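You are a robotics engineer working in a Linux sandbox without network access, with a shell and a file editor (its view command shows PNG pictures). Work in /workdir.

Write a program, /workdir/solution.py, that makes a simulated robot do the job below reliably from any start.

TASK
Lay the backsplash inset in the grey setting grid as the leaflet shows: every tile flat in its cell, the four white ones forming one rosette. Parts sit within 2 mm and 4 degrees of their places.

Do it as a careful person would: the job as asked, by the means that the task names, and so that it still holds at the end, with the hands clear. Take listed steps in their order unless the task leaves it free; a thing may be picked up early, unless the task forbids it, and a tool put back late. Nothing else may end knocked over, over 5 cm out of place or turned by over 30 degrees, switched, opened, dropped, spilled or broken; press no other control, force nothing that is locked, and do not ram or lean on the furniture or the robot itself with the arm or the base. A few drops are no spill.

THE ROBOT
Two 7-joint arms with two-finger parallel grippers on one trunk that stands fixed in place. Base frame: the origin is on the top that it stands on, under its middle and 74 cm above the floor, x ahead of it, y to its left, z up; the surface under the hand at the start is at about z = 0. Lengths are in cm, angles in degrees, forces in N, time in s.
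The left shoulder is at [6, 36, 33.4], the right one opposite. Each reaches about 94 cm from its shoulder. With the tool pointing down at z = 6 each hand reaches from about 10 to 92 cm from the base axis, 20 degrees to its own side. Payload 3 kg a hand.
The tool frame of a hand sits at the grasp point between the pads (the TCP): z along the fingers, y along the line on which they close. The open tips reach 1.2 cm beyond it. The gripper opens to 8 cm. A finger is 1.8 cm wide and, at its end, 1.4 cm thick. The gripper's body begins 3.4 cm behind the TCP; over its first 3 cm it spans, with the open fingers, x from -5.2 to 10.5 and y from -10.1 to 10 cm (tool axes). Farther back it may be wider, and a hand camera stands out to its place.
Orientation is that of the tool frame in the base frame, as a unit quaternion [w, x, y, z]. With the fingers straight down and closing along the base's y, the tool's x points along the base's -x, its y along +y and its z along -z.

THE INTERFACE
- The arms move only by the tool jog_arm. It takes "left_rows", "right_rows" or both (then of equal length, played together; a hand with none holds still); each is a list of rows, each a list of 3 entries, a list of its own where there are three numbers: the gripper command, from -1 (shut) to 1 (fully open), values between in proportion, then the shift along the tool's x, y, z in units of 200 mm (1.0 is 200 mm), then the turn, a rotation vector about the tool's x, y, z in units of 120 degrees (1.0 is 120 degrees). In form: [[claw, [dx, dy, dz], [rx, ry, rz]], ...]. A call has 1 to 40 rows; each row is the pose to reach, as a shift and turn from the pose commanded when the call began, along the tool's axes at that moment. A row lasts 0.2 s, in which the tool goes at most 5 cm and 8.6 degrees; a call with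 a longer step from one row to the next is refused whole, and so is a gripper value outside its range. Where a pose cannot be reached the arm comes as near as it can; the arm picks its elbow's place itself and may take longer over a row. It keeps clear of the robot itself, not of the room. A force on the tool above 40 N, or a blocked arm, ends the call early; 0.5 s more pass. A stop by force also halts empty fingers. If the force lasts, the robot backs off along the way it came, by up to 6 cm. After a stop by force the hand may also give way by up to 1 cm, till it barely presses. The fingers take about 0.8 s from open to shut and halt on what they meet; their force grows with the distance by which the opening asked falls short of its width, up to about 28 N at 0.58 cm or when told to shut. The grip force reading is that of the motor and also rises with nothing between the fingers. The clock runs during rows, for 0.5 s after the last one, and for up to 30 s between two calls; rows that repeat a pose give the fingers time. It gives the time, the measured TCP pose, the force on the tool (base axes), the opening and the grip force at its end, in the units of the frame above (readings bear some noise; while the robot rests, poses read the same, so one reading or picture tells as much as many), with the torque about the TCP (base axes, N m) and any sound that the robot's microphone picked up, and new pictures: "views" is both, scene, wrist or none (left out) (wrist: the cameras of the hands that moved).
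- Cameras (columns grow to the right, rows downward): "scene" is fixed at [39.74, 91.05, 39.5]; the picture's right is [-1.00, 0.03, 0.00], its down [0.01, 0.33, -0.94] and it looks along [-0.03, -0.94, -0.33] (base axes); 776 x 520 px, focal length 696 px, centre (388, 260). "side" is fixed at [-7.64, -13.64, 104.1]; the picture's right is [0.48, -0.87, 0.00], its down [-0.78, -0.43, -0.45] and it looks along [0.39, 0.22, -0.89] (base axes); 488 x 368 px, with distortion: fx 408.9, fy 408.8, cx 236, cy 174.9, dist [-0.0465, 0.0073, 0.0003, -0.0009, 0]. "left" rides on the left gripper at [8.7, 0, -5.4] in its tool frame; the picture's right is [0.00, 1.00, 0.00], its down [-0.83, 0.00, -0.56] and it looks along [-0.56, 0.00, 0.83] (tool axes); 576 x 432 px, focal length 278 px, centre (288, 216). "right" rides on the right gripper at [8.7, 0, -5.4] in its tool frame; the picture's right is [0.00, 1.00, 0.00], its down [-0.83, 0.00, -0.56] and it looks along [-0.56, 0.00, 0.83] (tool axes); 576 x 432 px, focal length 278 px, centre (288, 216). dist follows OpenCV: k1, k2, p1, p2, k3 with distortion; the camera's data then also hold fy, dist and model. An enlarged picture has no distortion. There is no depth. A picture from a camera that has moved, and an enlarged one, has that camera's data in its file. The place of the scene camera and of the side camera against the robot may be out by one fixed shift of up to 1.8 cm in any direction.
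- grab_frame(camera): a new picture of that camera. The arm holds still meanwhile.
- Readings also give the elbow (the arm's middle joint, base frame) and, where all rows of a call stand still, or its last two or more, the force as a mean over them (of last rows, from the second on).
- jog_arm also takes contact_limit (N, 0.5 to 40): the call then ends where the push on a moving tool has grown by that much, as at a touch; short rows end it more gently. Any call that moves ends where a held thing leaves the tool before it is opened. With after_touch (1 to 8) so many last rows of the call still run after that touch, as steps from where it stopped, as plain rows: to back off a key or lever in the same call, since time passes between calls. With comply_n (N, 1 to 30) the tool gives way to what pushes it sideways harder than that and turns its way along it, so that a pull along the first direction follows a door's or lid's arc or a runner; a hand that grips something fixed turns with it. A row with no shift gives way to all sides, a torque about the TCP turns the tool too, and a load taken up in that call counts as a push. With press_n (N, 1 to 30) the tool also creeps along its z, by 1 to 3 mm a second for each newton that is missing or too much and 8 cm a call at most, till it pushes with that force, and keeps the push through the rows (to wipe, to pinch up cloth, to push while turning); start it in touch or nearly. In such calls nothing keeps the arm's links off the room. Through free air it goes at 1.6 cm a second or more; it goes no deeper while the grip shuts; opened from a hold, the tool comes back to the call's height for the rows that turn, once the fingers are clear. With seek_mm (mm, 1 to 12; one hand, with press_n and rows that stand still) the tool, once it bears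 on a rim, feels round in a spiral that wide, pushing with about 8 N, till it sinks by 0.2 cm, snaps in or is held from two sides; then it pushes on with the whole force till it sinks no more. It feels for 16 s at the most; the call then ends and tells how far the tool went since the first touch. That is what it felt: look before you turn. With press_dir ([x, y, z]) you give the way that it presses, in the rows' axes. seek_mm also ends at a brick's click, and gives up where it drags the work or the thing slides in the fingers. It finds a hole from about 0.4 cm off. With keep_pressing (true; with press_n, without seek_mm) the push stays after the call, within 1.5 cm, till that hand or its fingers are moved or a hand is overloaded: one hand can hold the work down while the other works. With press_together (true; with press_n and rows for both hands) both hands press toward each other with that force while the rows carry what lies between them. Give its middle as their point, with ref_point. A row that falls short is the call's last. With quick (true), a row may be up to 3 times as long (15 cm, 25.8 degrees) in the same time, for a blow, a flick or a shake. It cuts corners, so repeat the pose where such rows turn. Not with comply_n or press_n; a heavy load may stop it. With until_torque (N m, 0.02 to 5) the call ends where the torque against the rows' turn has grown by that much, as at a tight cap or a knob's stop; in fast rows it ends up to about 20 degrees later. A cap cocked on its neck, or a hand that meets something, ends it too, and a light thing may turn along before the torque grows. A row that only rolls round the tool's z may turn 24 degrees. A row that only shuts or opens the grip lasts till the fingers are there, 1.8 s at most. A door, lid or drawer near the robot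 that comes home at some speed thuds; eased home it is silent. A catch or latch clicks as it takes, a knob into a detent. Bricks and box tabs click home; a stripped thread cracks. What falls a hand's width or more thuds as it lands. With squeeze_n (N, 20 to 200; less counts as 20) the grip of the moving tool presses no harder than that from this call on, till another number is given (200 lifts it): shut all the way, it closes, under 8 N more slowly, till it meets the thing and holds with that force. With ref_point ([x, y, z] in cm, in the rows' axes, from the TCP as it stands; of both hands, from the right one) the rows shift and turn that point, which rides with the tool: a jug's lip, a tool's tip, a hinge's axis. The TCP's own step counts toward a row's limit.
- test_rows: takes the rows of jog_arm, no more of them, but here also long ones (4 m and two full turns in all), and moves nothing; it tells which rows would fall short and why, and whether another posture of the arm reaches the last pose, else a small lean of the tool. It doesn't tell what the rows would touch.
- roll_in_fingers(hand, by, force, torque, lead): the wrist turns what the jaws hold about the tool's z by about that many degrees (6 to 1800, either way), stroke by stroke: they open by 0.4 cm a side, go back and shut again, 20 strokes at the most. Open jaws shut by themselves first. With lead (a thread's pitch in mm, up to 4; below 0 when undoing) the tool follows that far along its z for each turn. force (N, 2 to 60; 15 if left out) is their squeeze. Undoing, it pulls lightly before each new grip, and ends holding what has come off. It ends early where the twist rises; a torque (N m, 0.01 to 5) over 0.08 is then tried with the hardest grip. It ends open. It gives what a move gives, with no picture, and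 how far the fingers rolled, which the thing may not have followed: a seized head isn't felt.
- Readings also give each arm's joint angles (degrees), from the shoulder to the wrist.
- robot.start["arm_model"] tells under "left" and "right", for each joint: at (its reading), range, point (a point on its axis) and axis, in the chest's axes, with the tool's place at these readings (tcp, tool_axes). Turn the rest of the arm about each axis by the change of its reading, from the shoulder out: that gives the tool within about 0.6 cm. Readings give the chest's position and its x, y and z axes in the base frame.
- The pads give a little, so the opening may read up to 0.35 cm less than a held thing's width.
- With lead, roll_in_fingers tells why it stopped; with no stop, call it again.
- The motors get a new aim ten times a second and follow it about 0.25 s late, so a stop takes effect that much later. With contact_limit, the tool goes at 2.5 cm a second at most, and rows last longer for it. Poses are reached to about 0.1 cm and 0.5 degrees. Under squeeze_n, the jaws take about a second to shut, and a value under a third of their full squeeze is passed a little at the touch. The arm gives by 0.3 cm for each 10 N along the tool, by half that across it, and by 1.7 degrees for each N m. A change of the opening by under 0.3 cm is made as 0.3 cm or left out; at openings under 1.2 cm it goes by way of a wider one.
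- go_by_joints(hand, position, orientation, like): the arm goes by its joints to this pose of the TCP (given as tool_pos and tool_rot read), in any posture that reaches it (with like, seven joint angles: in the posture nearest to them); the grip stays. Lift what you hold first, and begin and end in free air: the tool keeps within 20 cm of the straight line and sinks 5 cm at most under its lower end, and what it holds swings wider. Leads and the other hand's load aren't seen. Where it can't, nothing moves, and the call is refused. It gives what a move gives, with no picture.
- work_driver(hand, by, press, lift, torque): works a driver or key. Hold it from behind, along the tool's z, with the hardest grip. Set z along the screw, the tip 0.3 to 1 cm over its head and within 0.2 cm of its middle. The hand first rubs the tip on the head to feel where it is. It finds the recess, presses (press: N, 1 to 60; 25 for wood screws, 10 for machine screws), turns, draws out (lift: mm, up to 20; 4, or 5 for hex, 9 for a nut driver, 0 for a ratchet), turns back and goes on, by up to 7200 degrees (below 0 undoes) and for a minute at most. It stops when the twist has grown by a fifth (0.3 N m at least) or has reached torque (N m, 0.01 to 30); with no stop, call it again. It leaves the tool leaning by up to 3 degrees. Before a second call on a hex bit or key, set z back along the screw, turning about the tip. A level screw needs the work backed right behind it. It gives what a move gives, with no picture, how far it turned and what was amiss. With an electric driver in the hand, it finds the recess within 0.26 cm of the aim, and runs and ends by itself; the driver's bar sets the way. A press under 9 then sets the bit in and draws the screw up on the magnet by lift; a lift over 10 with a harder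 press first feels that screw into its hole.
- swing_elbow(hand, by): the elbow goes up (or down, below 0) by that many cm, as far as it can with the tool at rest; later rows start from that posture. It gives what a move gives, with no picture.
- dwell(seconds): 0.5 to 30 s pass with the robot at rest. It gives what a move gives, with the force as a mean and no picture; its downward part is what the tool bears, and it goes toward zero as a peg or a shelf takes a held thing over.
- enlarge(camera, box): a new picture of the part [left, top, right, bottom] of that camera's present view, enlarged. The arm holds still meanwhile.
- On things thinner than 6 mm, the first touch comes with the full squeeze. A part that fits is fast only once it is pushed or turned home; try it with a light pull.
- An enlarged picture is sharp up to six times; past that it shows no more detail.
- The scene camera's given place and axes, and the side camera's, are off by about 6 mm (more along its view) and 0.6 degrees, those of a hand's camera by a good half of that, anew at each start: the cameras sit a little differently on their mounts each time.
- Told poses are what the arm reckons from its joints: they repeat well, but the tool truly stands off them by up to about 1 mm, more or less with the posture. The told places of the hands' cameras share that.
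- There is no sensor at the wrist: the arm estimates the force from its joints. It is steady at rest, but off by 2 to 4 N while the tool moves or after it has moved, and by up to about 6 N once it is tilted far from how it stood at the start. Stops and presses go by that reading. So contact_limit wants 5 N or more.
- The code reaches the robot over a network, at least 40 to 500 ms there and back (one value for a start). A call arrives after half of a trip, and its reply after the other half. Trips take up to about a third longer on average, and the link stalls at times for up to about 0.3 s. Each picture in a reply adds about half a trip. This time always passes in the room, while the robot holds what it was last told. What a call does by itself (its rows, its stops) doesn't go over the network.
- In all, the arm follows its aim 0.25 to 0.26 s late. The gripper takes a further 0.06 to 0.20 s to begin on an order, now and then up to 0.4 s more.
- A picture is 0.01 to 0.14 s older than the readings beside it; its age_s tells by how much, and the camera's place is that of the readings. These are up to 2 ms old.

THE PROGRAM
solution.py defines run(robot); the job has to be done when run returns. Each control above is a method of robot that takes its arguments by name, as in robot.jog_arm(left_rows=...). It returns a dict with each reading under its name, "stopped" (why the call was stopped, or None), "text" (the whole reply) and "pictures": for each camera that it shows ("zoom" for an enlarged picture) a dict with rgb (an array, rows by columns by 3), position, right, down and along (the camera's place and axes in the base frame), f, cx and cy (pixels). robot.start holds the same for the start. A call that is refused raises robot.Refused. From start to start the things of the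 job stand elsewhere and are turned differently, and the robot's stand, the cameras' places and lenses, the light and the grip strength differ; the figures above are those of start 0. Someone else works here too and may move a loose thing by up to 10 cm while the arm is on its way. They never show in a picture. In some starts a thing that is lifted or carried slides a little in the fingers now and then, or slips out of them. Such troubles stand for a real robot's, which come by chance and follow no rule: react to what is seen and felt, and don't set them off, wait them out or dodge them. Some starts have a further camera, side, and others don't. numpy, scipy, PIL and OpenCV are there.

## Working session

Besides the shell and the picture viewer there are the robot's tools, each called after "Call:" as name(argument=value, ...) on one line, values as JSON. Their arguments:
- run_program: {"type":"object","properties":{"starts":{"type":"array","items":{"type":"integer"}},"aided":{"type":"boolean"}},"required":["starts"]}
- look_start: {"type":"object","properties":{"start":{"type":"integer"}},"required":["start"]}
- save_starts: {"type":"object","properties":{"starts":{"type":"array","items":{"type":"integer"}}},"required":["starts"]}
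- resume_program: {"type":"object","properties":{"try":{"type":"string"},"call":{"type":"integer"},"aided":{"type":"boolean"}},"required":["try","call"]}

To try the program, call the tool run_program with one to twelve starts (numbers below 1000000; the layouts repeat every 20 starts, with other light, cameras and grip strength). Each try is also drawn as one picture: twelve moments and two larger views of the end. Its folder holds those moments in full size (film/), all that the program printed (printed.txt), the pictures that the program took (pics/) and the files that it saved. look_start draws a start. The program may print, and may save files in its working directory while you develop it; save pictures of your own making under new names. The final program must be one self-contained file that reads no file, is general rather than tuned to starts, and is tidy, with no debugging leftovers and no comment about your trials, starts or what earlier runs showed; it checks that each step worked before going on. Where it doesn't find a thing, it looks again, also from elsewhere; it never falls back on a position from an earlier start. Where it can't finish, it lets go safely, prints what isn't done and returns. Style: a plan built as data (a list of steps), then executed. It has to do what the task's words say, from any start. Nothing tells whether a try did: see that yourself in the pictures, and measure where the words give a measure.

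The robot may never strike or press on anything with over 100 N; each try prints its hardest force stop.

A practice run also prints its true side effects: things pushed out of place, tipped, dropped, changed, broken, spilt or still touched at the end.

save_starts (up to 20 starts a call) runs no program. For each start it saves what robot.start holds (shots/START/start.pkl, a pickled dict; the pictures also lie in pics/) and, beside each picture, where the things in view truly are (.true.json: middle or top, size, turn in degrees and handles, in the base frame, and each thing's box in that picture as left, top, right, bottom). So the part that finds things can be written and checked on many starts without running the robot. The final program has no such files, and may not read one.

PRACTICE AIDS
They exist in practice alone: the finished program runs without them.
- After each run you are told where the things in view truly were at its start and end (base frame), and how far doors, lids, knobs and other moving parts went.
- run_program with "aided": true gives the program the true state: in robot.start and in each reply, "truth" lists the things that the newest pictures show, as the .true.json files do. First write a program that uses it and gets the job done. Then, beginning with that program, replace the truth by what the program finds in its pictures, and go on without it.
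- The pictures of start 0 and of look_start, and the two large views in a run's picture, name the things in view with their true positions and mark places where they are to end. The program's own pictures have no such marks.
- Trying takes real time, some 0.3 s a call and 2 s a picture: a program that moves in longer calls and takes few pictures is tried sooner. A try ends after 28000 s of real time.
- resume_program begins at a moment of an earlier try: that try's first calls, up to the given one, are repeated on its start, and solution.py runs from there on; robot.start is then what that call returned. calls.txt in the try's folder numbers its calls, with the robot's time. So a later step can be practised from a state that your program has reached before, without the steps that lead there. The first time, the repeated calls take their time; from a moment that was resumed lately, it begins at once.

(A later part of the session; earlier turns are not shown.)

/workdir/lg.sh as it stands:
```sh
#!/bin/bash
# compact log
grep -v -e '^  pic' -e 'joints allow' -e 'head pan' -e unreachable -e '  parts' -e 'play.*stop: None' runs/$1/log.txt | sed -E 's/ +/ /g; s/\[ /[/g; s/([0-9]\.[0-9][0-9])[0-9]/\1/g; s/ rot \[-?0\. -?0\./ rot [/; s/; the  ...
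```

View /workdir/tmp/m.png

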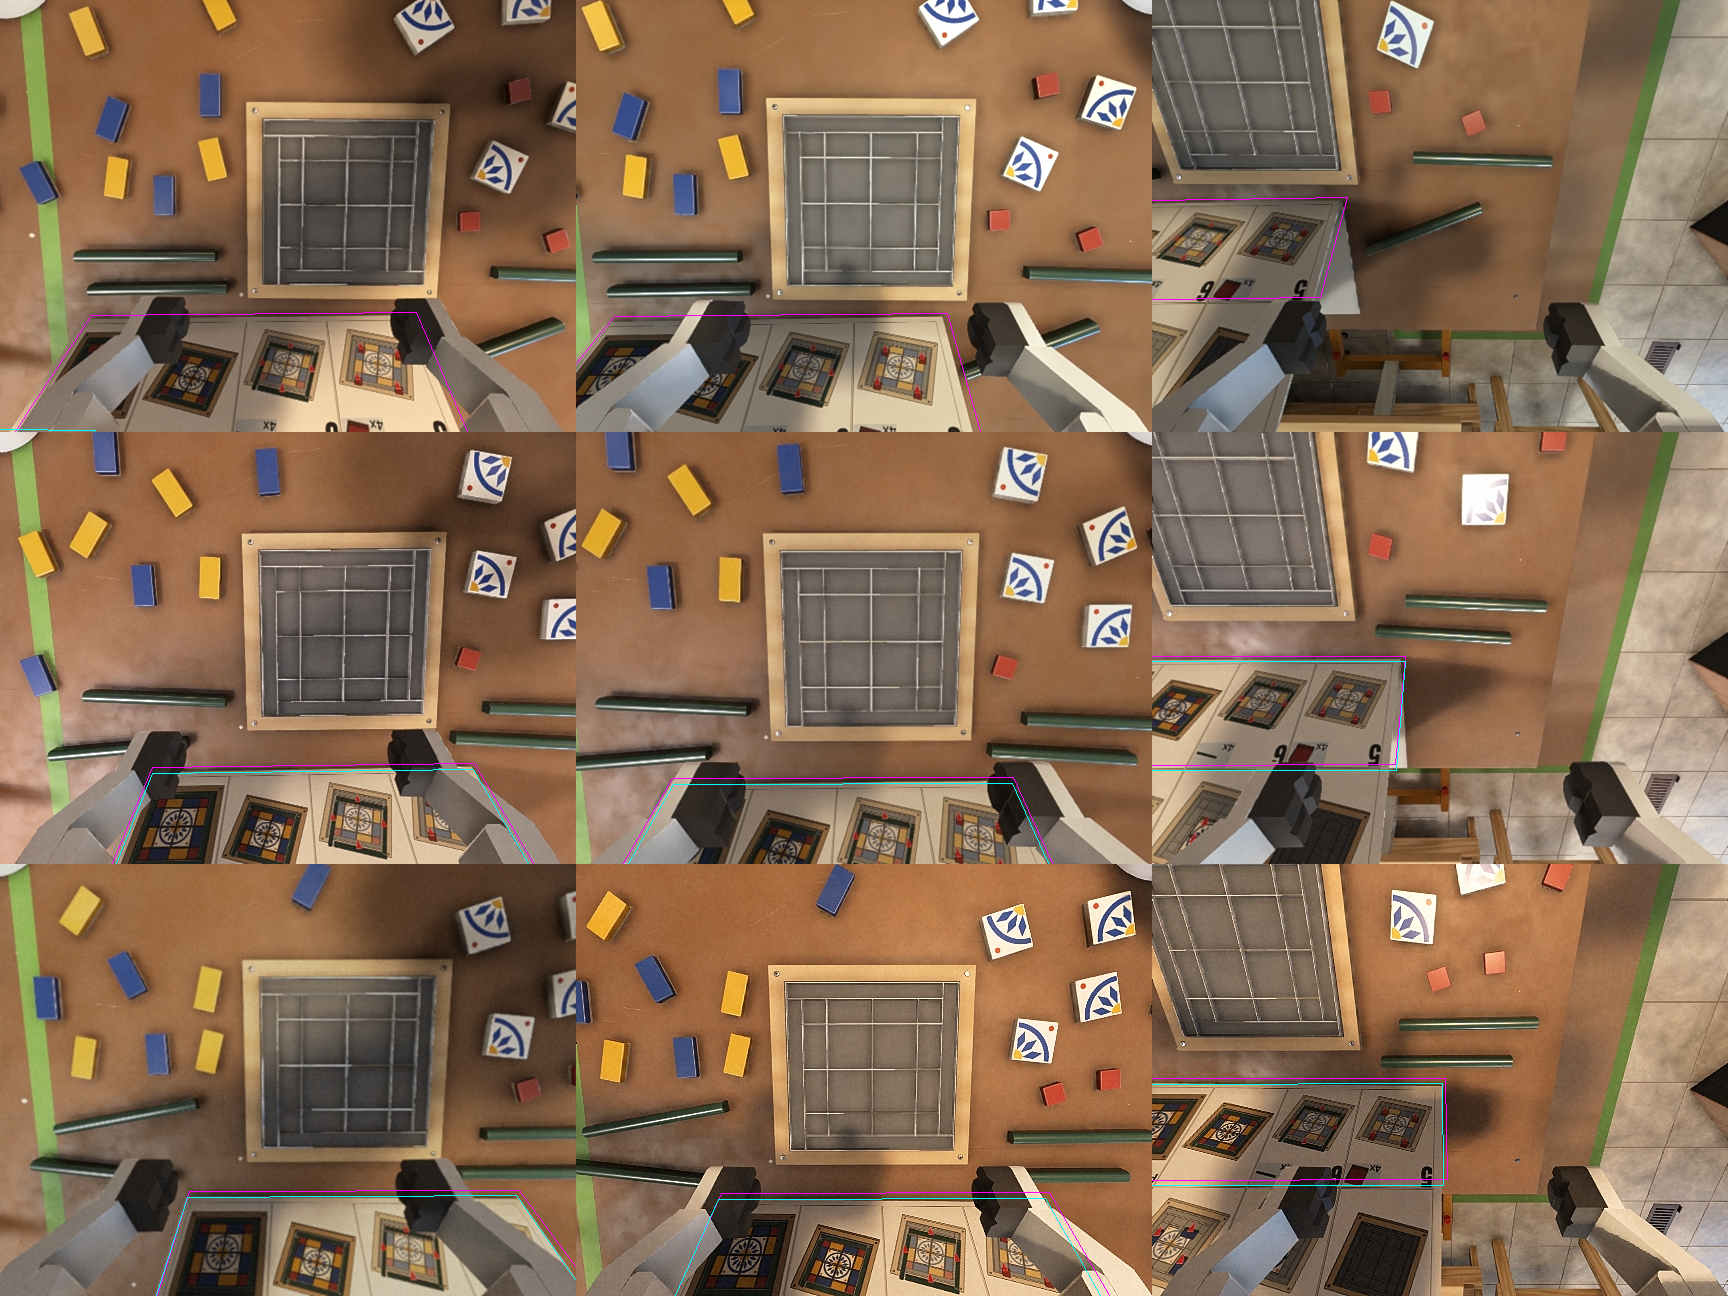

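```bash
cd /workdir && for s in 25 30; do echo == $s; ./lg.sh 022_start$s 210 | sed -n '/lay trim 0/,/inspect/p' | grep -v 'TROUBLE in lay\|TROUBLE in slide\|TROUBLE in shift\|TROUBLE in rescue\|look_round\|play.*touch' | cut -c1-170 | head -75; done
```

```text
== 25
1548s lay trim 0
1548s pick right trim [39.34 -19.57 0. ] yaw 95 hold [0. 0. 1.82] tilt 0 w 1.4 op 2.7
 fit aim_at trim at [39.40 -19.90 -0. ] d [-0.33 -0.02 -0. ] rot [ 0.60] share 0.90
 fit measure_hold trim at [39.47 -19.87 0.00] d [0.02 0.00 0.00] rot [ -0.] share 0.75
 fit check_hold trim at [43.00 4.60 3.79] d [-0.12 -0.00 0.00] rot [ -0.] share 0.82
 fit check_hold trim at [42.99 4.60 3.91] d [-0.12 0.00 0.12] rot [01 -0.00] share 0.94
1566s put [42.97 4.66 2.01] yaw 90.0 tilt 0.0
 play t=1570.7 settle goal [42.96 4.70 3.63 ] at [42.96 4.83 3.73] F [-0.8, -1.0, 1.5] op 1.32 q [-9, 52, 55, 120, -66, 45, -2] stop: stopped in row 3 (right hand): the f
1574s touch trim [42.97 4.66 1.5 ] yaw 90.0 tilt 0.0
 rise 0.27
1579s recover
1582s search [43.01 4.77 4.59]
 astray [('tri', [43.1, 4.8, 1.9], 90, 8, 0)] missing {}
1596s lay trim 0
1596s rescue trim [43.13 4.75 1.90]
1596s touch trim [43.13 4.75 1.90] yaw 89.9 tilt 7.8
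 rise 0.27
1608s touch trim [42.97 4.66 1.5 ] yaw 90.0 tilt 0.0
 rise 0.27
1613s recover
1616s search [43.07 4.79 4.59]
 astray [('tri', [43.0, 4.8, 1.7], 90, 2, 0)] missing {}
1630s lay trim 0
1630s rescue trim [43.03 4.81 1.74]
1630s touch trim [43.03 4.81 1.74] yaw 89.8 tilt 2.3
 rise 0.26
1642s touch trim [42.97 4.66 1.5 ] yaw 90.0 tilt 0.0
 rise 0.02
1647s lay trim 1
1647s pick right trim [47.57 -25.97 0. ] yaw 86 hold [0. 0. 1.82] tilt 0 w 1.4 op 2.7
 fit aim_at trim at [47.63 -25.65 -0. ] d [0.32 -0.03 -0. ] rot [ -0.21] share 0.97
 fit measure_hold trim at [47.60 -25.69 0. ] d [-0.04 -0.00 0. ] rot [ 0.00] share 0.50
 fit check_hold trim at [33.38 12.66 3.77] d [-0.01 0.00 0.00] rot [ 0.] share 0.88
1667s put [33.31 12.55 2.01] yaw -180.0 tilt 0.0
1675s touch trim [33.31 12.55 1.5 ] yaw -180.0 tilt 0.0
 rise 0.02
1680s lay trim 2
1680s pick right trim [42.87 27.81 -0.00] yaw 85 hold [0. 0. 1.82] tilt 0 w 1.4 op 2.7
 fit aim_at trim at [42.86 27.80 -0.00] d [-0.01 0.00 -0.00] rot [ -0.06] share 0.80
 fit measure_hold trim at [42.85 27.80 -0. ] d [-0.00 0.00 -0. ] rot [ -0.00] share 0.82
 fit check_hold trim at [25.48 2.90 3.76] d [-0.10 -0.00 0.00] rot [ 0.00] share 0.77
 fit check_hold trim at [25.47 2.90 3.94] d [-0.10 0.00 0.18] rot [29 -0.00] share 0.78
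1700s put [25.42 2.90 2.01] yaw 90.0 tilt 0.0
1707s touch trim [25.42 2.90 1.5 ] yaw 90.0 tilt 0.0
 rise 0.02
1712s lay trim 3
1712s shift trim [48.01 28.78 -0.00]
1724s pick left trim [48.01 28.78 -0.00] yaw -90 hold [2.7 -0. 1.62] tilt 0 w 1.4 op 2.7
 fit aim_at trim at [47.90 28.81 -0.00] d [0.03 0.11 -0.00] rot [ -0.10] share 0.94
1739s put [45. 30. 0.1] yaw 90.0 tilt 0.0
1748s lay trim 3
1748s pick left trim [45. 30. 0.] yaw -90 hold [0. 0. 1.82] tilt 0 w 1.4 op 2.7
 fit aim_at trim at [45.00 30.00 -0.00] d [0.00 -0.00 -0.00] rot [ -0.15] share 0.94
 fit measure_hold trim at [45.06 30.00 0. ] d [0.00 0.00 0. ] rot [ 0.] share 0.93
 fit check_hold trim at [35.10 -4.88 3.76] d [0.01 0.00 0.00] rot [ 0.] share 0.90
1766s put [35.06 -4.94 2.01] yaw 0.1 tilt 0.0
1773s touch trim [35.06 -4.94 1.5 ] yaw 0.1 tilt 0.0
 rise -0.02
1779s inspect
1779s lay trim 0
1779s lay trim 1
1779s lay trim 2
1779s lay trim 3
 fit inspect blue at [27.60 6.30 1.5 ] d [0.09 -0.04 -0. ] rot [ -0.72] share 1.00
== 30
700s lay trim 0
700s pick right trim [41.27 -24.94 -0.00] yaw 85 hold [0. 0. 1.82] tilt 0 w 1.4 op 2.7
 fit aim_at trim at [41.34 -24.98 -0.00] d [-0.03 -0.07 -0. ] rot [ 1.39] share 0.88
 fit measure_hold trim at [41.34 -24.94 0.00] d [0.03 0.00 0.00] rot [ -0.00] share 0.62
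 fit check_hold trim at [42.94 4.73 3.77] d [-0.00 0.00 0.00] rot [ -0.] share 0.75
715s put [42.94 4.67 2.01] yaw 90.0 tilt 0.0
721s touch trim [42.94 4.67 1.5 ] yaw 90.0 tilt 0.0
 rise -0.02
726s lay trim 1
726s pick right trim [42.39 30.25 0. ] yaw 89 hold [0. 0. 1.82] tilt 0 w 1.4 op 2.7
 fit aim_at trim at [42.43 30.30 -0. ] d [0.05 -0.04 -0. ] rot [ 0.05] share 0.81
 fit measure_hold trim at [42.53 30.35 0. ] d [0.04 0.00 0. ] rot [ -0.] share 0.75
 fit check_hold trim at [33.34 12.65 3.77] d [-0.02 -0.00 0.00] rot [ -0.] share 0.75
742s put [33.29 12.57 2.01] yaw -180.0 tilt 0.0
748s touch trim [33.29 12.57 1.5 ] yaw -180.0 tilt 0.0
 rise 0.23
752s recover
755s search [33.3 12.7 4.55]
 astray [('tri', [33.5, 12.6, 1.7], -1, 8, 0)] missing {}
767s lay trim 1
767s rescue trim [33.46 12.62 1.75 ]
767s touch trim [33.46 12.62 1.75 ] yaw -1.3 tilt 7.5
 rise 0.25
779s touch trim [33.29 12.57 1.5 ] yaw 0.0 tilt 0.0
 rise 0.22
783s recover
786s search [33.33 12.68 4.54]
 astray [('tri', [33.5, 12.5, 1.9], 0, 2, 0)] missing {}
798s lay trim 1
798s rescue trim [33.46 12.49 1.85 ]
798s touch trim [33.46 12.49 1.85 ] yaw -0.2 tilt 1.6
 rise 0.25
810s touch trim [33.29 12.57 1.5 ] yaw 0.0 tilt 0.0
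 rise 0.23
814s recover
817s search [33.31 12.69 4.55]
 astray [('tri', [33.5, 12.5, 1.8], 0, 3, 0)] missing {}
829s lay trim 1
829s rescue trim [33.47 12.49 1.80]
829s shift trim [33.47 12.49 1.80]
829s pick right trim [33.47 12.49 1.80] yaw 180 hold [-8.1 0. 1.62] tilt 0 w 1.4 op 2.7
 fit aim_at trim at [33.62 12.46 1.80] d [0.15 -0.03 0. ] rot [ -1.21] share 0.75
845s put [33. 21. 0.1] yaw 0.0 tilt 0.0
852s lay trim 1
852s pick right trim [33. 21. 0.] yaw -180 hold [0. 0. 1.82] tilt 0 w 1.4 op 2.7
 fit aim_at trim at [32.82 21.03 -0. ] d [-0.17 0.03 -0. ] rot [ 0.70] share 0.50
 fit measure_hold trim at [32.82 21.04 0.00] d [-0.00 0.00 0.00] rot [ -0.] share 1.00
 fit check_hold trim at [33.34 12.71 3.77] d [0.08 0.00 0.00] rot [ -0.] share 0.88
 fit check_hold trim at [33.35 12.71 3.95] d [0.09 0.00 0.18] rot [73 -0.00] share 0.72
866s put [33.29 12.57 2.01] yaw 0.0 tilt 0.0
872s touch trim [33.29 12.57 1.5 ] yaw 0.0 tilt 0.0
 rise -0.02
877s lay trim 2
877s shift trim [47.53 27.17 0. ]
877s pick right trim [47.53 27.17 0. ] yaw 95 hold [1.35 0. 1.62] tilt 0 w 1.4 op 2.7
 fit aim_at trim at [47.54 27.07 0. ] d [-0.09 -0.00 -0. ] rot [ -0.07] share 0.90
890s put [45. 30. 0.1] yaw 90.0 tilt 0.0
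897s lay trim 2
897s pick right trim [45. 30. 0.] yaw 90 hold [0. 0. 1.82] tilt 0 w 1.4 op 2.7
 fit aim_at trim at [45.08 30.07 -0. ] d [0.07 -0.08 -0. ] rot [ 0.22] share 0.44
 fit measure_hold trim at [45.15 30.13 0. ] d [0.05 0.00 0. ] rot [ -0.] share 0.87
 fit check_hold trim at [25.33 2.91 3.83] d [-0.10 -0. 0.00] rot [ 0.] share 0.93
 fit check_hold trim at [25.34 2.90 3.94] d [-0.11 -0.00 0.11] rot [69 0.00] share 0.89
912s put [25.39 2.92 2.01] yaw 90.0 tilt 0.0
918s touch trim [25.39 2.92 1.5 ] yaw 90.0 tilt 0.0
 rise -0.01
923s lay trim 3
923s shift trim [47.05 -17.78 0. ]
923s pick right trim [47.05 -17.78 0. ] yaw 79 hold [-1.35 0. 1.62] tilt 0 w 1.4 op 2.7
 fit aim_at trim at [47.20 -17.67 0. ] d [0.14 -0.12 -0. ] rot [ -1.02] share 0.19
 TROUBLE in pick: the trim part is not where it was seen
927s recover
930s search [46.7 -19.04 6.7 ]
 astray [] missing {}
936s lay trim 3
```

```bash
cd /workdir && grep unreachable runs/022_start23/log.txt | sed -n '1p;20p;60p;120p;200p;300p;400p' | cut -c1-420; ./lg.sh 022_start23 | grep -n 'lay \|shift\|slide' | sed -n '1,60p' | tr '\n' ';' | cut -c1-2500
```

```text
  unreachable left [([28.0, 6.0, 5.0], -81, 29), ([25.0, -24.0, 7.0], 13, 54), ([25.0, -24.0, 7.0], 13, 54), ([25.0, -24.0, 2.0], 13, 55), ([25.0, -24.0, 6.0], 13, 54), ([32.0, -3.0, 6.0], 12, 38), ([32.0, -3.0, 3.0], 12, 39)] 22 left hand would fall short: row 11 (row 11: the arm would meet the other arm; short by 3.0 cm and 8.0 degrees; another posture of the arm reaches the last pose)
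  unreachable left [([28.0, 6.0, 5.0], -81, 29), ([27.0, 0.0, 5.0], -75, 34), ([25.0, -24.0, 7.0], -77, 54), ([25.0, -24.0, 7.0], -77, 54), ([25.0, -24.0, 2.0], -77, 55), ([25.0, -24.0, 5.0], -77, 54), ([25.0, -21.0, 5.0], -63, 52), ([25.0, -21.0, 2.0], -63, 52)] 16 left hand would fall short: row 9 (row 9: the arm would meet the other arm; short by 0.9 cm and 1.0 degrees; another posture of the arm reaches the last 
  unreachable left [([28.0, 6.0, 5.0], -81, 29), ([27.0, 0.0, 5.0], 90, 34), ([26.0, -24.0, 7.0], 102, 55), ([26.0, -24.0, 7.0], 102, 55), ([26.0, -24.0, 2.0], 102, 55), ([26.0, -24.0, 5.0], 102, 55), ([26.0, -22.0, 5.0], 71, 53), ([26.0, -22.0, 2.0], 71, 53)] 37 left hand would fall short: row 27 (row 27: the arm would meet the other arm; short by 1.0 cm and 0.0 degrees; another posture of the arm reaches the last p
  unreachable left [([27.0, -21.0, 14.0], 25, 52), ([27.0, 0.0, 7.0], 15, 33), ([27.0, -26.0, 7.0], -67, 57), ([27.0, -26.0, 7.0], -67, 57), ([27.0, -26.0, 2.0], -67, 58), ([27.0, -26.0, 6.0], -67, 57), ([32.0, -3.0, 6.0], 102, 38), ([32.0, -3.0, 4.0], 102, 39)] 40 left hand would fall short: row 16, 17, 20 (row 16: the arm would meet the other arm; short by 2.2 cm and 8.0 degrees; another posture of the arm reaches 
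  unreachable left [([27.0, -27.0, 5.0], -64, 61), ([27.0, -27.0, 7.0], 117, 58), ([27.0, -27.0, 7.0], 117, 58), ([27.0, -27.0, 2.0], 117, 59), ([27.0, -27.0, 6.0], 117, 58), ([32.0, -3.0, 6.0], -78, 38), ([32.0, -3.0, 4.0], -78, 39)] 40 left hand would fall short: row 4, 6, 7, 8, 9, 10, 11, 12, 13, 14, 15, 16, 17, 18, 19, 20, 21, 22, 23 (row 4: the arm would meet the other arm; short by 0.0 cm and 4.0 degrees; anoth
  unreachable left [([27.0, -30.0, 5.0], -63, 63), ([27.0, 0.0, 5.0], -75, 37), ([27.0, -30.0, 7.0], 117, 61), ([27.0, -30.0, 7.0], 117, 61), ([27.0, -30.0, 2.0], 117, 61), ([27.0, -30.0, 6.0], 117, 61), ([32.0, -3.0, 6.0], -78, 38), ([32.0, -3.0, 4.0], -78, 39)] 40 left hand would fall short: row 18, 20, 21, 22, 23, 24, 25, 26, 27 (row 18: the arm would meet the other arm; short by 1.8 cm and 11.0 degrees; another p
  unreachable left [([33.0, -33.0, 21.0], 113, 69), ([29.0, -29.0, 14.0], -5, 60), ([29.0, -29.0, 14.0], -5, 60)] 20 left hand would fall short: row 10, 11, 12, 13, 14, 15, 16, 17, 18, 19, 20 (row 10: the arm would meet the other arm; short by 0.2 cm and 3.0 degrees; another posture of the arm reaches the last pose)
5:84s lay rosette 0;12: play t=119.5 touch goal [36.74 6.41 3.27 ] at [36.78 6.41 3.77] F [0.1, -1.0, -3.1] op 0.0 q [15, 35, 35, 128, -43, 29, -6] stop: stopped in row 11 (right hand): the for;14:120s lay rosette 1;21: play t=149.4 touch goal [31.59 6.41 3.27 ] at [31.64 6.44 3.75] F [0.0, -0.7, -0.9] op 0.0 q [4, 40, 48, 132, -59, 34, -81] stop: stopped in row 10 (right hand): the for;23:149s lay rosette 2;30: play t=178.0 touch goal [31.59 1.26 3.27 ] at [31.59 1.23 3.74] F [1.4, -1.3, -2.9] op 0.0 q [15, 27, 33, 142, -46, 21, -2] stop: stopped in row 11 (right hand): the for;32:178s lay rosette 3;39: play t=206.1 touch goal [36.74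 1.26 3.27 ] at [36.7 1.22 3.75] F [-1.1, 0.0, -1.1] op 0.0 q [-4, 38, 47, 134, -59, 32, -89] stop: stopped in row 11 (right hand): the for;41:206s lay blue 0;48: play t=235.3 touch goal [40.69 1.26 3.27 ] at [40.67 1.31 3.76] F [-1.2, -1.1, -3.2] op 0.0 q [-5, 41, 47, 129, -57, 34, -94] stop: stopped in row 11 (right hand): the f;50:235s lay blue 1;57: play t=278.5 touch goal [36.75 10.33 3.27 ] at [36.77 10.33 3.75] F [0.2, 0.0, 2.0] op 0.0 q [-87, -26, 138, 149, 59, 20, -93] stop: stopped in row 10 (left hand): the f;59:278s lay blue 2;66: play t=306.8 touch goal [27.65 6.37 3.27 ] at [27.66 6.39 3.75] F [2.1, -0.6, 1.5] op 0.0 q [-75, -22, 142, 155, 60, 15, -170] stop: stopped in row 11 (left hand): the f;68:307s lay blue 3;69:307s shift blue [25.30 -23.58 -0.00];70:307s slide blue [25.30 -23.58 -0.00];79:408s lay blue 3;80:408s shift blue [27.40 -25.76 0.00];84:468s lay blue 3;85:468s shift blue [27. -27. 0.];89:537s lay blue 3;90:537s shift blue [27. -30. 0.];91:537s slide blue [27. -30. 0.];100:645s lay blue 3;107: play t=674.5 touch goal [31.61 -2.72 3.27 ] at [31.57 -2.7 3.72] F [0.9, 0.1, 2.1] op 0.0 q [20, 28, 30, 140, -41, 21, -4] stop: stopped in row 12 (left hand): the force;109:674s lay yellow 0;116: play t=703.1 touch goal [40.70 6.38 3.27 ] at [40.65 6.41 3.73] F [-1.1, 0.0, 1.7] op 0.0 q [6, 26, 28, 142, -39, 19, -21] stop: stopped in row 11 (left hand): the force;118:703s lay yellow 1;125: play t=731.5 touch goal [31.60 10.32 3.27 ] at [31.61 10.32 3.71] F [-0.8, 2.5, 1.0] op 0.0 q [12, 17, 22, 157, -46, 9, -11] stop: stopped in row 11 (left hand): the for;127:732s lay yellow 2;134: play t=759.9 touch goal [27.66 1.22 3.27 ] at [27.64 1.25 3.72] F [0.4, 1.5, 1.2] op 0.0 q [4, 28, 43, 147, -60, 22, -79] stop: stopped in row 11 (left hand): the force ;136:760s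 lay yellow 3;143: play t=789.2 touch goal [36.76 -
```

View /workdir/runs/022_start23/film.png

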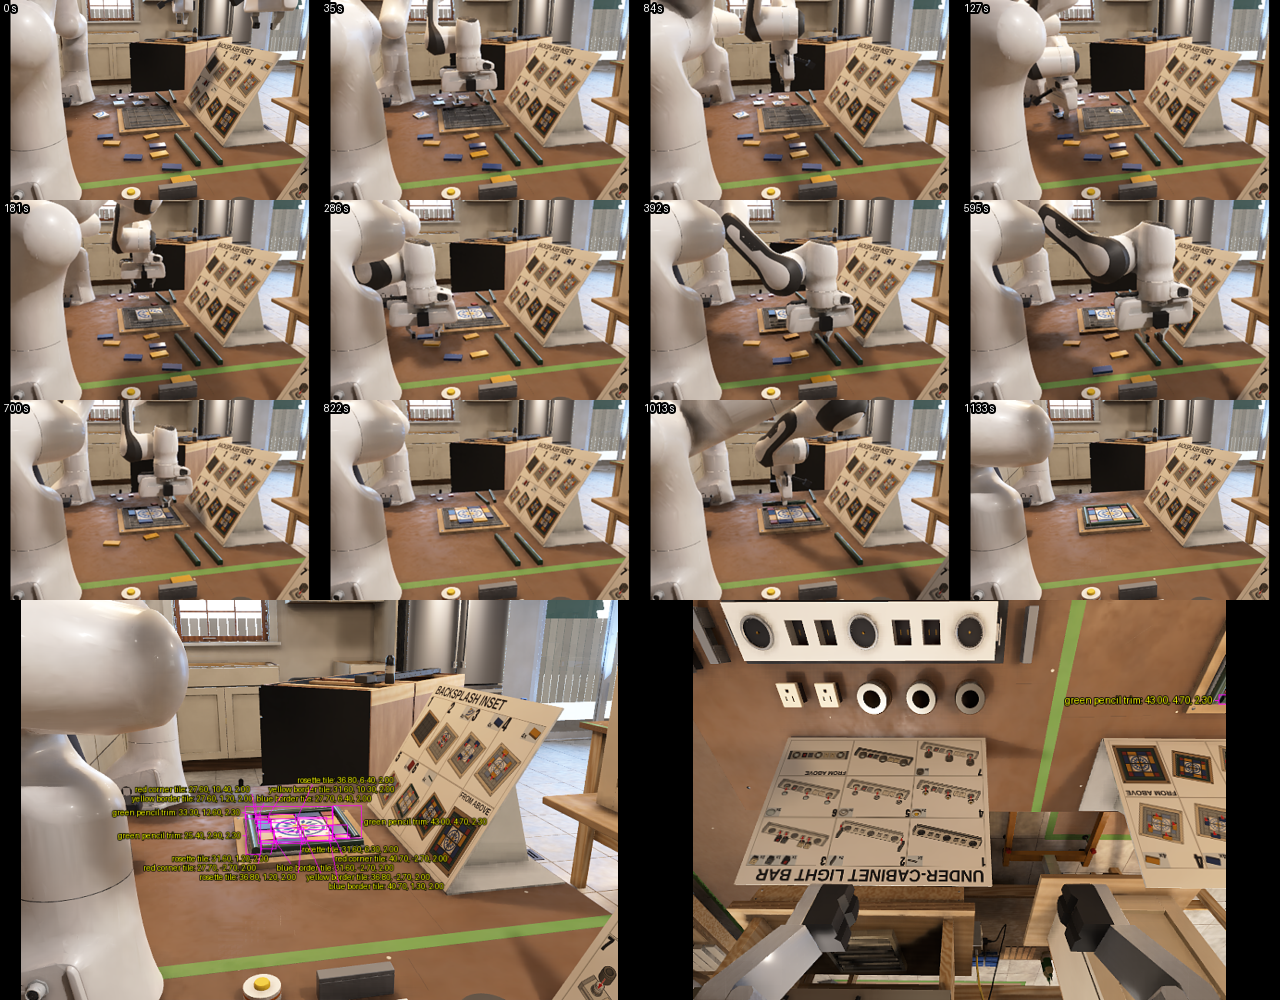

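```bash
cd /workdir && wc -l src/*.py && cat build.sh && cat src/a_base.py src/b_grid.py
```

```text
  261 src/a_base.py
   90 src/b_grid.py
  230 src/c_parts.py
   28 src/d_leaflet.py
  119 src/e_arm.py
  198 src/f_table.py
  220 src/g_plan.py
  508 src/h_job.py
 1654 total
#!/bin/bash
cd /workdir; cat src/*.py "$@" > solution.py; python3 -c "import ast;ast.parse(open('solution.py').read())"; python3 -m pyflakes solution.py 2>/dev/null; wc -l solution.py
"""Lay the backsplash inset: rosette, blue and yellow border, red corners, green trims.

Lengths are in cm, angles in degrees.  Poses are 4 x 4 matrices in the base frame; a part's
frame lies in the middle of its underside with x along its length.
"""
import itertools
from dataclasses import dataclass, replace
from functools import lru_cache

import cv2
import numpy as np
from scipy import ndimage
from scipy.optimize import linprog
from scipy.spatial.transform import Rotation

# The kit.
SIZE = {"rosette": (4.8, 4.8, 1.0), "blue": (4.8, 2.4, 1.0), "yellow": (4.8, 2.4, 1.0),
        "red": (2.4, 2.4, 1.0), "trim": (17.2, 1.4, 1.6)}
PERIOD = {"rosette": 360, "blue": 180, "yellow": 180, "red": 90, "trim": 180}
CELL = {"rosette": (2.575, 2.575, 0), "blue": (6.525, -2.575, 90), "yellow": (6.525, 2.575, 90),
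        "red": (6.525, 6.525, 0), "trim": (8.775, 0.875, 90)}
FOOT, EDGE_RADIUS = 0.35, 0.12
RIBS = (5.15, 7.9, 9.65)
LEAFLET_WIDTH, LEAFLET_SLOPE = 42.1, 60.0
FRAME_HALF, FRAME_Z, FLOOR_Z, RIB_Z = 11.7, 1.2, 1.5, 1.95

# The robot.
SIDE = {"left": 1, "right": -1}
OTHER = {"left": "right", "right": "left"}
BASE = {"left": np.array([6.0, 36.0]), "right": np.array([6.0, -36.0])}
SHOULDER_Z, BASE_FOOT, POST_RADIUS = 33.4, np.array([7.4, 9.7]), 5.0
BASE_KEEP_OFF, POST_KEEP_OFF = 10.8, 8.0
TABLE_EDGE = 41.9
NEXT_JOB = ((0, -37.6, 3.8), (0, -43.5, 7.5), (48, -43.5, 30))
SEATED = 0.13
TIP, LET_GO, CARRY_Z, HUB = 1.22, 0.7, 3.8, (27.0, 0.0)
CAMERA_AT = np.array([8.7, 0.0, -5.35])
CAMERA_AXES = np.array([[0.0, -0.827, -0.5622], [1.0, 0.0, 0.0], [0.0, -0.5622, 0.827]])


# ---------------------------------------------------------------- geometry

def pose(position=(0, 0, 0), rotation=None):
    result = np.eye(4)
    result[:3, 3] = position
    if rotation is not None:
        result[:3, :3] = rotation
    return result


def turn(axis, angle):
    return Rotation.from_euler(axis, angle, degrees=True).as_matrix()


def flat_pose(x, y, z, yaw):
    return pose((x, y, z), turn("z", yaw))


def nudge(vector):
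    """The pose of a shift and a rotation vector."""
    return pose(vector[:3], Rotation.from_rotvec(vector[3:6], degrees=True).as_matrix())


def shifted(frame, shift):
    return pose(frame[:3, 3] + shift, frame[:3, :3])


def raised(frame, z):
    return shifted(frame, (0, 0, z - frame[2, 3]))


def inverse(frame):
    return np.linalg.inv(frame)


def apply(frame, points):
    return np.asarray(points, float) @ frame[:3, :3].T + frame[:3, 3]


def wrap(angle, period=360):
    return (angle + period / 2) % period - period / 2


def heading(vector):
    return np.degrees(np.arctan2(vector[1], vector[0]))


def direction(angle):
    return np.array([np.cos(np.radians(angle)), np.sin(np.radians(angle)), 0.0])


def yaw_of(frame):
    return heading(frame[:2, 0])


def tilt_of(frame):
    return np.degrees(np.arccos(np.clip(frame[2, 2], -1, 1)))


def apart(a, b):
    """Level distance between two poses."""
    return np.linalg.norm(a[:2, 3] - b[:2, 3])


def angle_between(a, b):
    return np.degrees(Rotation.from_matrix(a[:3, :3].T @ b[:3, :3]).magnitude())


def tool_axes(yaw=0.0, tilt=0.0):
    """Fingers down; at yaw 0 the camera is on the robot's side, and tilt raises it."""
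    return turn("z", yaw) @ turn("y", tilt) @ np.diag([-1.0, 1.0, -1.0])


def tool_yaw(frame):
    return wrap(heading(frame[:2, 1]) - 90)


def box_points(low, high, step=None):
    """The corners of a box, or a lattice through it."""
    counts = [2 if step is None else int(np.ceil((b - a) / step)) + 1 for a, b in zip(low, high)]
    axes = [np.linspace(a, b, n) for a, b, n in zip(low, high, counts)]
    return np.stack(np.meshgrid(*axes, indexing="ij"), -1).reshape(-1, 3)


def block_points(size, step=None):
    """Points of a block that stands on the origin."""
    length, width, height = size
    return box_points((-length / 2, -width / 2, 0), (length / 2, width / 2, height), step)


def finger_boxes(opening):
    """Pads and shanks of both fingers in the tool frame."""
    half = opening / 2
    boxes = []
    for side in (1, -1):
        boxes.append(((-0.92, side * half, -0.65), (0.92, side * (half + 1.45), TIP)))
        boxes.append(((-1.1, side * (half + 0.7), -3.4), (1.1, side * (half + 2.7), -0.6)))
    return [(np.minimum(a, b), np.maximum(a, b)) for a, b in boxes]


# ---------------------------------------------------------------- pictures

class View:
    """A picture of a hand's camera, with the camera's pose corrected by its mount."""

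    def __init__(self, picture, tcp, opening, mount):
        self.rgb = picture["rgb"].astype(np.float32)
        self.f = picture["f"]
        self.centre = np.array([picture["cx"], picture["cy"]])
        axes = Rotation.from_matrix(np.stack([picture["right"], picture["down"], picture["along"]], 1))
        self.tool = pose(tcp, (axes * Rotation.from_matrix(CAMERA_AXES).inv()).as_matrix())
        self.told = pose(apply(self.tool, CAMERA_AT), axes.as_matrix())
        self.opening = opening
        self.remount(mount)

    def remount(self, mount):
        self.frame = self.told @ nudge(mount)
        self.eye = self.frame[:3, 3]
        self.clear = np.zeros(self.rgb.shape[:2], np.uint8)
        self.clear[3:-3, 3:-3] = 1
        for low, high in finger_boxes(self.opening) + [((-2.3, -10, -6), (2.3, 10, -3.4))]:
            self.cover(apply(self.tool, box_points(np.subtract(low, 0.08), np.add(high, 0.08))))

    def cover(self, points):
        """Mark what lies behind the hull of these points as hidden."""
        depth = (points - self.eye) @ self.frame[:3, 2]
        if depth.min() > 0.2:
            hull = cv2.convexHull(np.round(self.project(points)).astype(np.int32))
            cv2.fillConvexPoly(self.clear, hull, 0)

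    def project(self, points, frame=None):
        frame = self.frame if frame is None else frame
        local = (np.asarray(points) - frame[:3, 3]) @ frame[:3, :3]
        return self.centre + self.f * local[..., :2] / np.maximum(local[..., 2:], 0.05)

    def sample(self, pixels, image=None):
        image = self.rgb if image is None else image
        grid = np.clip(pixels - 0.5, -9, 9999).astype(np.float32)
        grid = grid.reshape(len(grid), -1, 2)
        values = cv2.remap(image, grid[..., 0], grid[..., 1], cv2.INTER_LINEAR)
        return values.reshape(pixels.shape[:-1] + image.shape[2:])

    def shows(self, pixels):
        return self.sample(pixels, self.clear.astype(np.float32)) > 0.99

    def scale(self, point):
        """Pixels a cm at this point."""
        return self.f / np.linalg.norm(point - self.eye)


class Chart:
    """A level patch of the table as a raster: rows run along x and columns along y."""

    def __init__(self, centre, half, step):
        self.step = step
        self.origin = np.asarray(centre[:2], float) - half
        count = np.round(2 * np.broadcast_to(half, 2) / step).astype(int) + 1
        cells = np.stack(np.meshgrid(*map(np.arange, count), indexing="ij"), -1)
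        self.xy = self.origin + cells * step

    def render(self, view, z):
        pixels = view.project(np.dstack([self.xy, np.full(self.xy.shape[:2], z)]))
        return view.sample(pixels), view.shows(pixels)

    def hidden(self, view, z, bodies):
        """Where these bodies, each given by its corners, show in the render of the level z."""
        mask = np.zeros(self.xy.shape[:2], np.uint8)
        for rays in (corners - view.eye for corners in bodies):
            cells = ((view.eye + rays * (z - view.eye[2]) / rays[:, 2:])[:, :2] - self.origin) / self.step
            cv2.fillConvexPoly(mask, cv2.convexHull(np.round(cells[:, ::-1]).astype(np.int32)), 1)
        return mask

    def stamp(self, length, width, yaw, reach, middle=(0, 0)):
        """A turned rectangle with soft edges, in a raster that spans reach each way."""
        span = np.arange(-round(reach / self.step), round(reach / self.step) + 1) * self.step
        local = np.stack(np.meshgrid(span, span, indexing="ij"), -1) @ turn("z", yaw)[:2, :2]
        inside = np.min(np.array([length, width]) / 2 - np.abs(local - middle), -1)
        return np.clip(inside / self.step + 0.5, 0, 1).astype(np.float32)


def peak(response, at):
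    """Place (between the samples) and height of the peak at this sample of each row."""
    at = np.clip(at, 1, response.shape[1] - 2)
    rows = np.arange(len(at))
    before, top, after = response[rows, at - 1], response[rows, at], response[rows, at + 1]
    offset = 0.5 * (before - after) / np.minimum(before - 2 * top + after, -1e-9)
    return at + np.clip(offset, -0.5, 0.5), np.where(top >= np.maximum(before, after), top, 0)


def robust_fit(misses, x, expected, spread, scale, rounds=5):
    """Least squares in which misses beyond scale count little and x keeps near what is expected."""
    x, hold = np.array(x, float), 1 / np.square(spread)
    for _ in range(rounds):
        miss = misses(x)
        slope = np.stack([misses(x + step) - miss for step in np.eye(len(x)) * 1e-3], 1) / 1e-3
        weighted = slope.T / (1 + (miss / scale) ** 2) / (4 * scale) ** 2
        x -= np.linalg.solve(weighted @ slope + np.diag(hold), weighted @ miss + hold * (x - expected))
    return x


def along_lines(lines, step, least=1):
    """Points along line segments, with their directions."""
    points, ways = [], []
    for start, end in lines:
        way = np.subtract(end, start)
        count = max(int(np.linalg.norm(way) / step), least)
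        points.append(start + np.outer((np.arange(count) + 0.5) / count, way))
        ways.append(np.tile(way / np.linalg.norm(way), (count, 1)))
    return np.concatenate(points), np.concatenate(ways)


def cross_profiles(view, points, ways, offsets):
    """The picture's colours across model lines, at these offsets in pixels."""
    pixels = view.project(points)
    tangent = view.project(points + 0.02 * ways) - pixels
    tangent /= np.linalg.norm(tangent, axis=1, keepdims=True) + 1e-9
    normal = np.stack([-tangent[:, 1], tangent[:, 0]], 1)
    across = pixels[:, None] + normal[:, None] * offsets[None, :, None]
    colours = view.sample(across[:, :, None] + tangent[:, None, None] * np.arange(-2, 3)[:, None])
    return pixels, normal, colours.mean(2)


# ---------------------------------------------------------------- the grid

def rib_lines():
    inner, border, outer = RIBS
    quarter = [((inner, -border, 0), (inner, border, 0)), ((border, -border, 0), (border, outer, 0)),
               ((outer, -outer, 0), (outer, outer, 0)), ((0, 0, 0), (border, 0, 0))]
    return [np.array(line) @ turn("z", 90 * k).T + (0, 0, RIB_Z) for k in range(4) for line in quarter]


RIB_POINTS, RIB_WAYS = along_lines(rib_lines(), 0.4)


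def spot_grid(view):
    """The rough pose of the grey square in its wooden frame, or None."""
    chart = Chart((35, 0), (30, 40), 0.25)
    colour, shown = chart.render(view, FLOOR_Z)
    warmth = (colour[..., 0] - colour[..., 2]) / (colour[..., 0] + colour[..., 2] + 10)
    warmth = np.where(shown, warmth, np.median(warmth[shown])).astype(np.float32)
    best = (0.6, None)
    for yaw in np.arange(-45, 45, 1.5):
        whole = chart.stamp(2 * FRAME_HALF, 2 * FRAME_HALF, yaw, 17)
        grey = chart.stamp(2 * RIBS[2], 2 * RIBS[2], yaw, 17)
        pattern = whole * grey.sum() / whole.sum() - grey
        mean, square, match = (cv2.filter2D(image, -1, kernel) for image, kernel in
                               ((warmth, whole), (warmth ** 2, whole), (warmth, pattern)))
        spread = np.maximum(square - mean ** 2 / whole.sum(), 1.0)
        score = match / np.sqrt(spread * (pattern ** 2).sum())
        at = np.unravel_index(score.argmax(), score.shape)
        if score[at] > best[0]:
            best = (score[at], flat_pose(*chart.xy[at], 0, yaw))
    return best[1]


def rib_ridges(view, grid, reach):
    """How much each rib point looks like a bright line at offsets up to reach (cm)."""
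    points, ways = apply(grid, RIB_POINTS), RIB_WAYS @ grid[:3, :3].T
    across = np.cross(ways, (0, 0, 1))
    span = reach * view.scale(grid[:3, 3]) * 1.5 + 4
    offsets = np.arange(-span, span, 0.25)
    pixels, normal, colours = cross_profiles(view, points, ways, offsets)
    gain = ((view.project(points + 0.01 * across) - pixels) * normal).sum(1) / 0.01
    ridge = -ndimage.gaussian_filter1d(colours.mean(2), 3.5, axis=1, order=2) * 3.5 ** 2
    ridge /= ndimage.uniform_filter1d(colours.mean(2), 25, axis=1) + 20
    limit = np.minimum(np.maximum(reach * np.abs(gain), 1.5), span - 3)
    shown = np.all([view.shows(pixels + k * normal * (limit[:, None] + 2)) for k in (-1, 0, 1)], 0)
    ridge[(np.abs(offsets) > limit[:, None]) | ~shown[:, None]] = 0
    return pixels, normal, gain, offsets, np.maximum(ridge, 0), shown


def slide_onto_ribs(view, grid, reach=1.3):
    """The grid shifted to where its ribs best cover the picture's bright lines."""
    _, _, gain, offsets, ridge, _ = rib_ridges(view, grid, reach)
    across = np.cross(RIB_WAYS, (0, 0, 1))
    shifts = np.arange(-reach, reach, 0.03)
    found = [0.0, 0.0, 0.0]
    for axis in (0, 1):
        votes = sum(np.interp(shifts * across[i, axis] * gain[i], offsets, np.minimum(ridge[i], 0.08))
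                    for i in np.flatnonzero(np.abs(across[:, axis]) > 0.5))
        found[axis] = shifts[ndimage.gaussian_filter1d(votes, 4).argmax()]
    return grid @ pose(found)


def rib_marks(view, grid, reach):
    """Rib points that are found in the picture: their numbers, pixels and normals."""
    pixels, normal, _, offsets, ridge, shown = rib_ridges(view, grid, reach)
    at, height = peak(ridge, ridge.argmax(1))
    found = np.flatnonzero(height > 0.03)
    offset = np.interp(at, np.arange(len(offsets)), offsets)
    return found, (pixels + normal * offset[:, None])[found], normal[found], shown.sum()


def calibrate(views, grid, mount):
    """Fit the camera's mount and the grid's pose to pictures of the empty grid.

    Also returns the share of the ribs in view that the fit explains.
    """
    def misses(x):
        points = apply(flat_pose(x[6], x[7], 0, x[8]), RIB_POINTS)
        return np.concatenate([((view.project(points[found], view.told @ nudge(x)) - pixels) * normal).sum(1)
                               for view, (found, pixels, normal, _) in zip(views, marks)])

    x = np.r_[mount, grid[:2, 3], yaw_of(grid)]
    for reach, scale in ((0.55, 1.5), (0.3, 0.8), (0.15, 0.5), (0.1, 0.4)):
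        marks = [rib_marks(view, slide_onto_ribs(view, grid) if reach > 0.5 else grid, reach) for view in views]
        x = robust_fit(misses, x, np.r_[np.zeros(6), x[6:]], (0.25, 0.25, 0.6, 0.4, 0.4, 0.4, 2, 2, 3), scale)
        grid = flat_pose(x[6], x[7], 0, x[8])
        for view in views:
            view.remount(x[:6])
    return grid, x[:6], np.sum(np.abs(misses(x)) < 0.8) / max(sum(mark[3] for mark in marks), 1)
```

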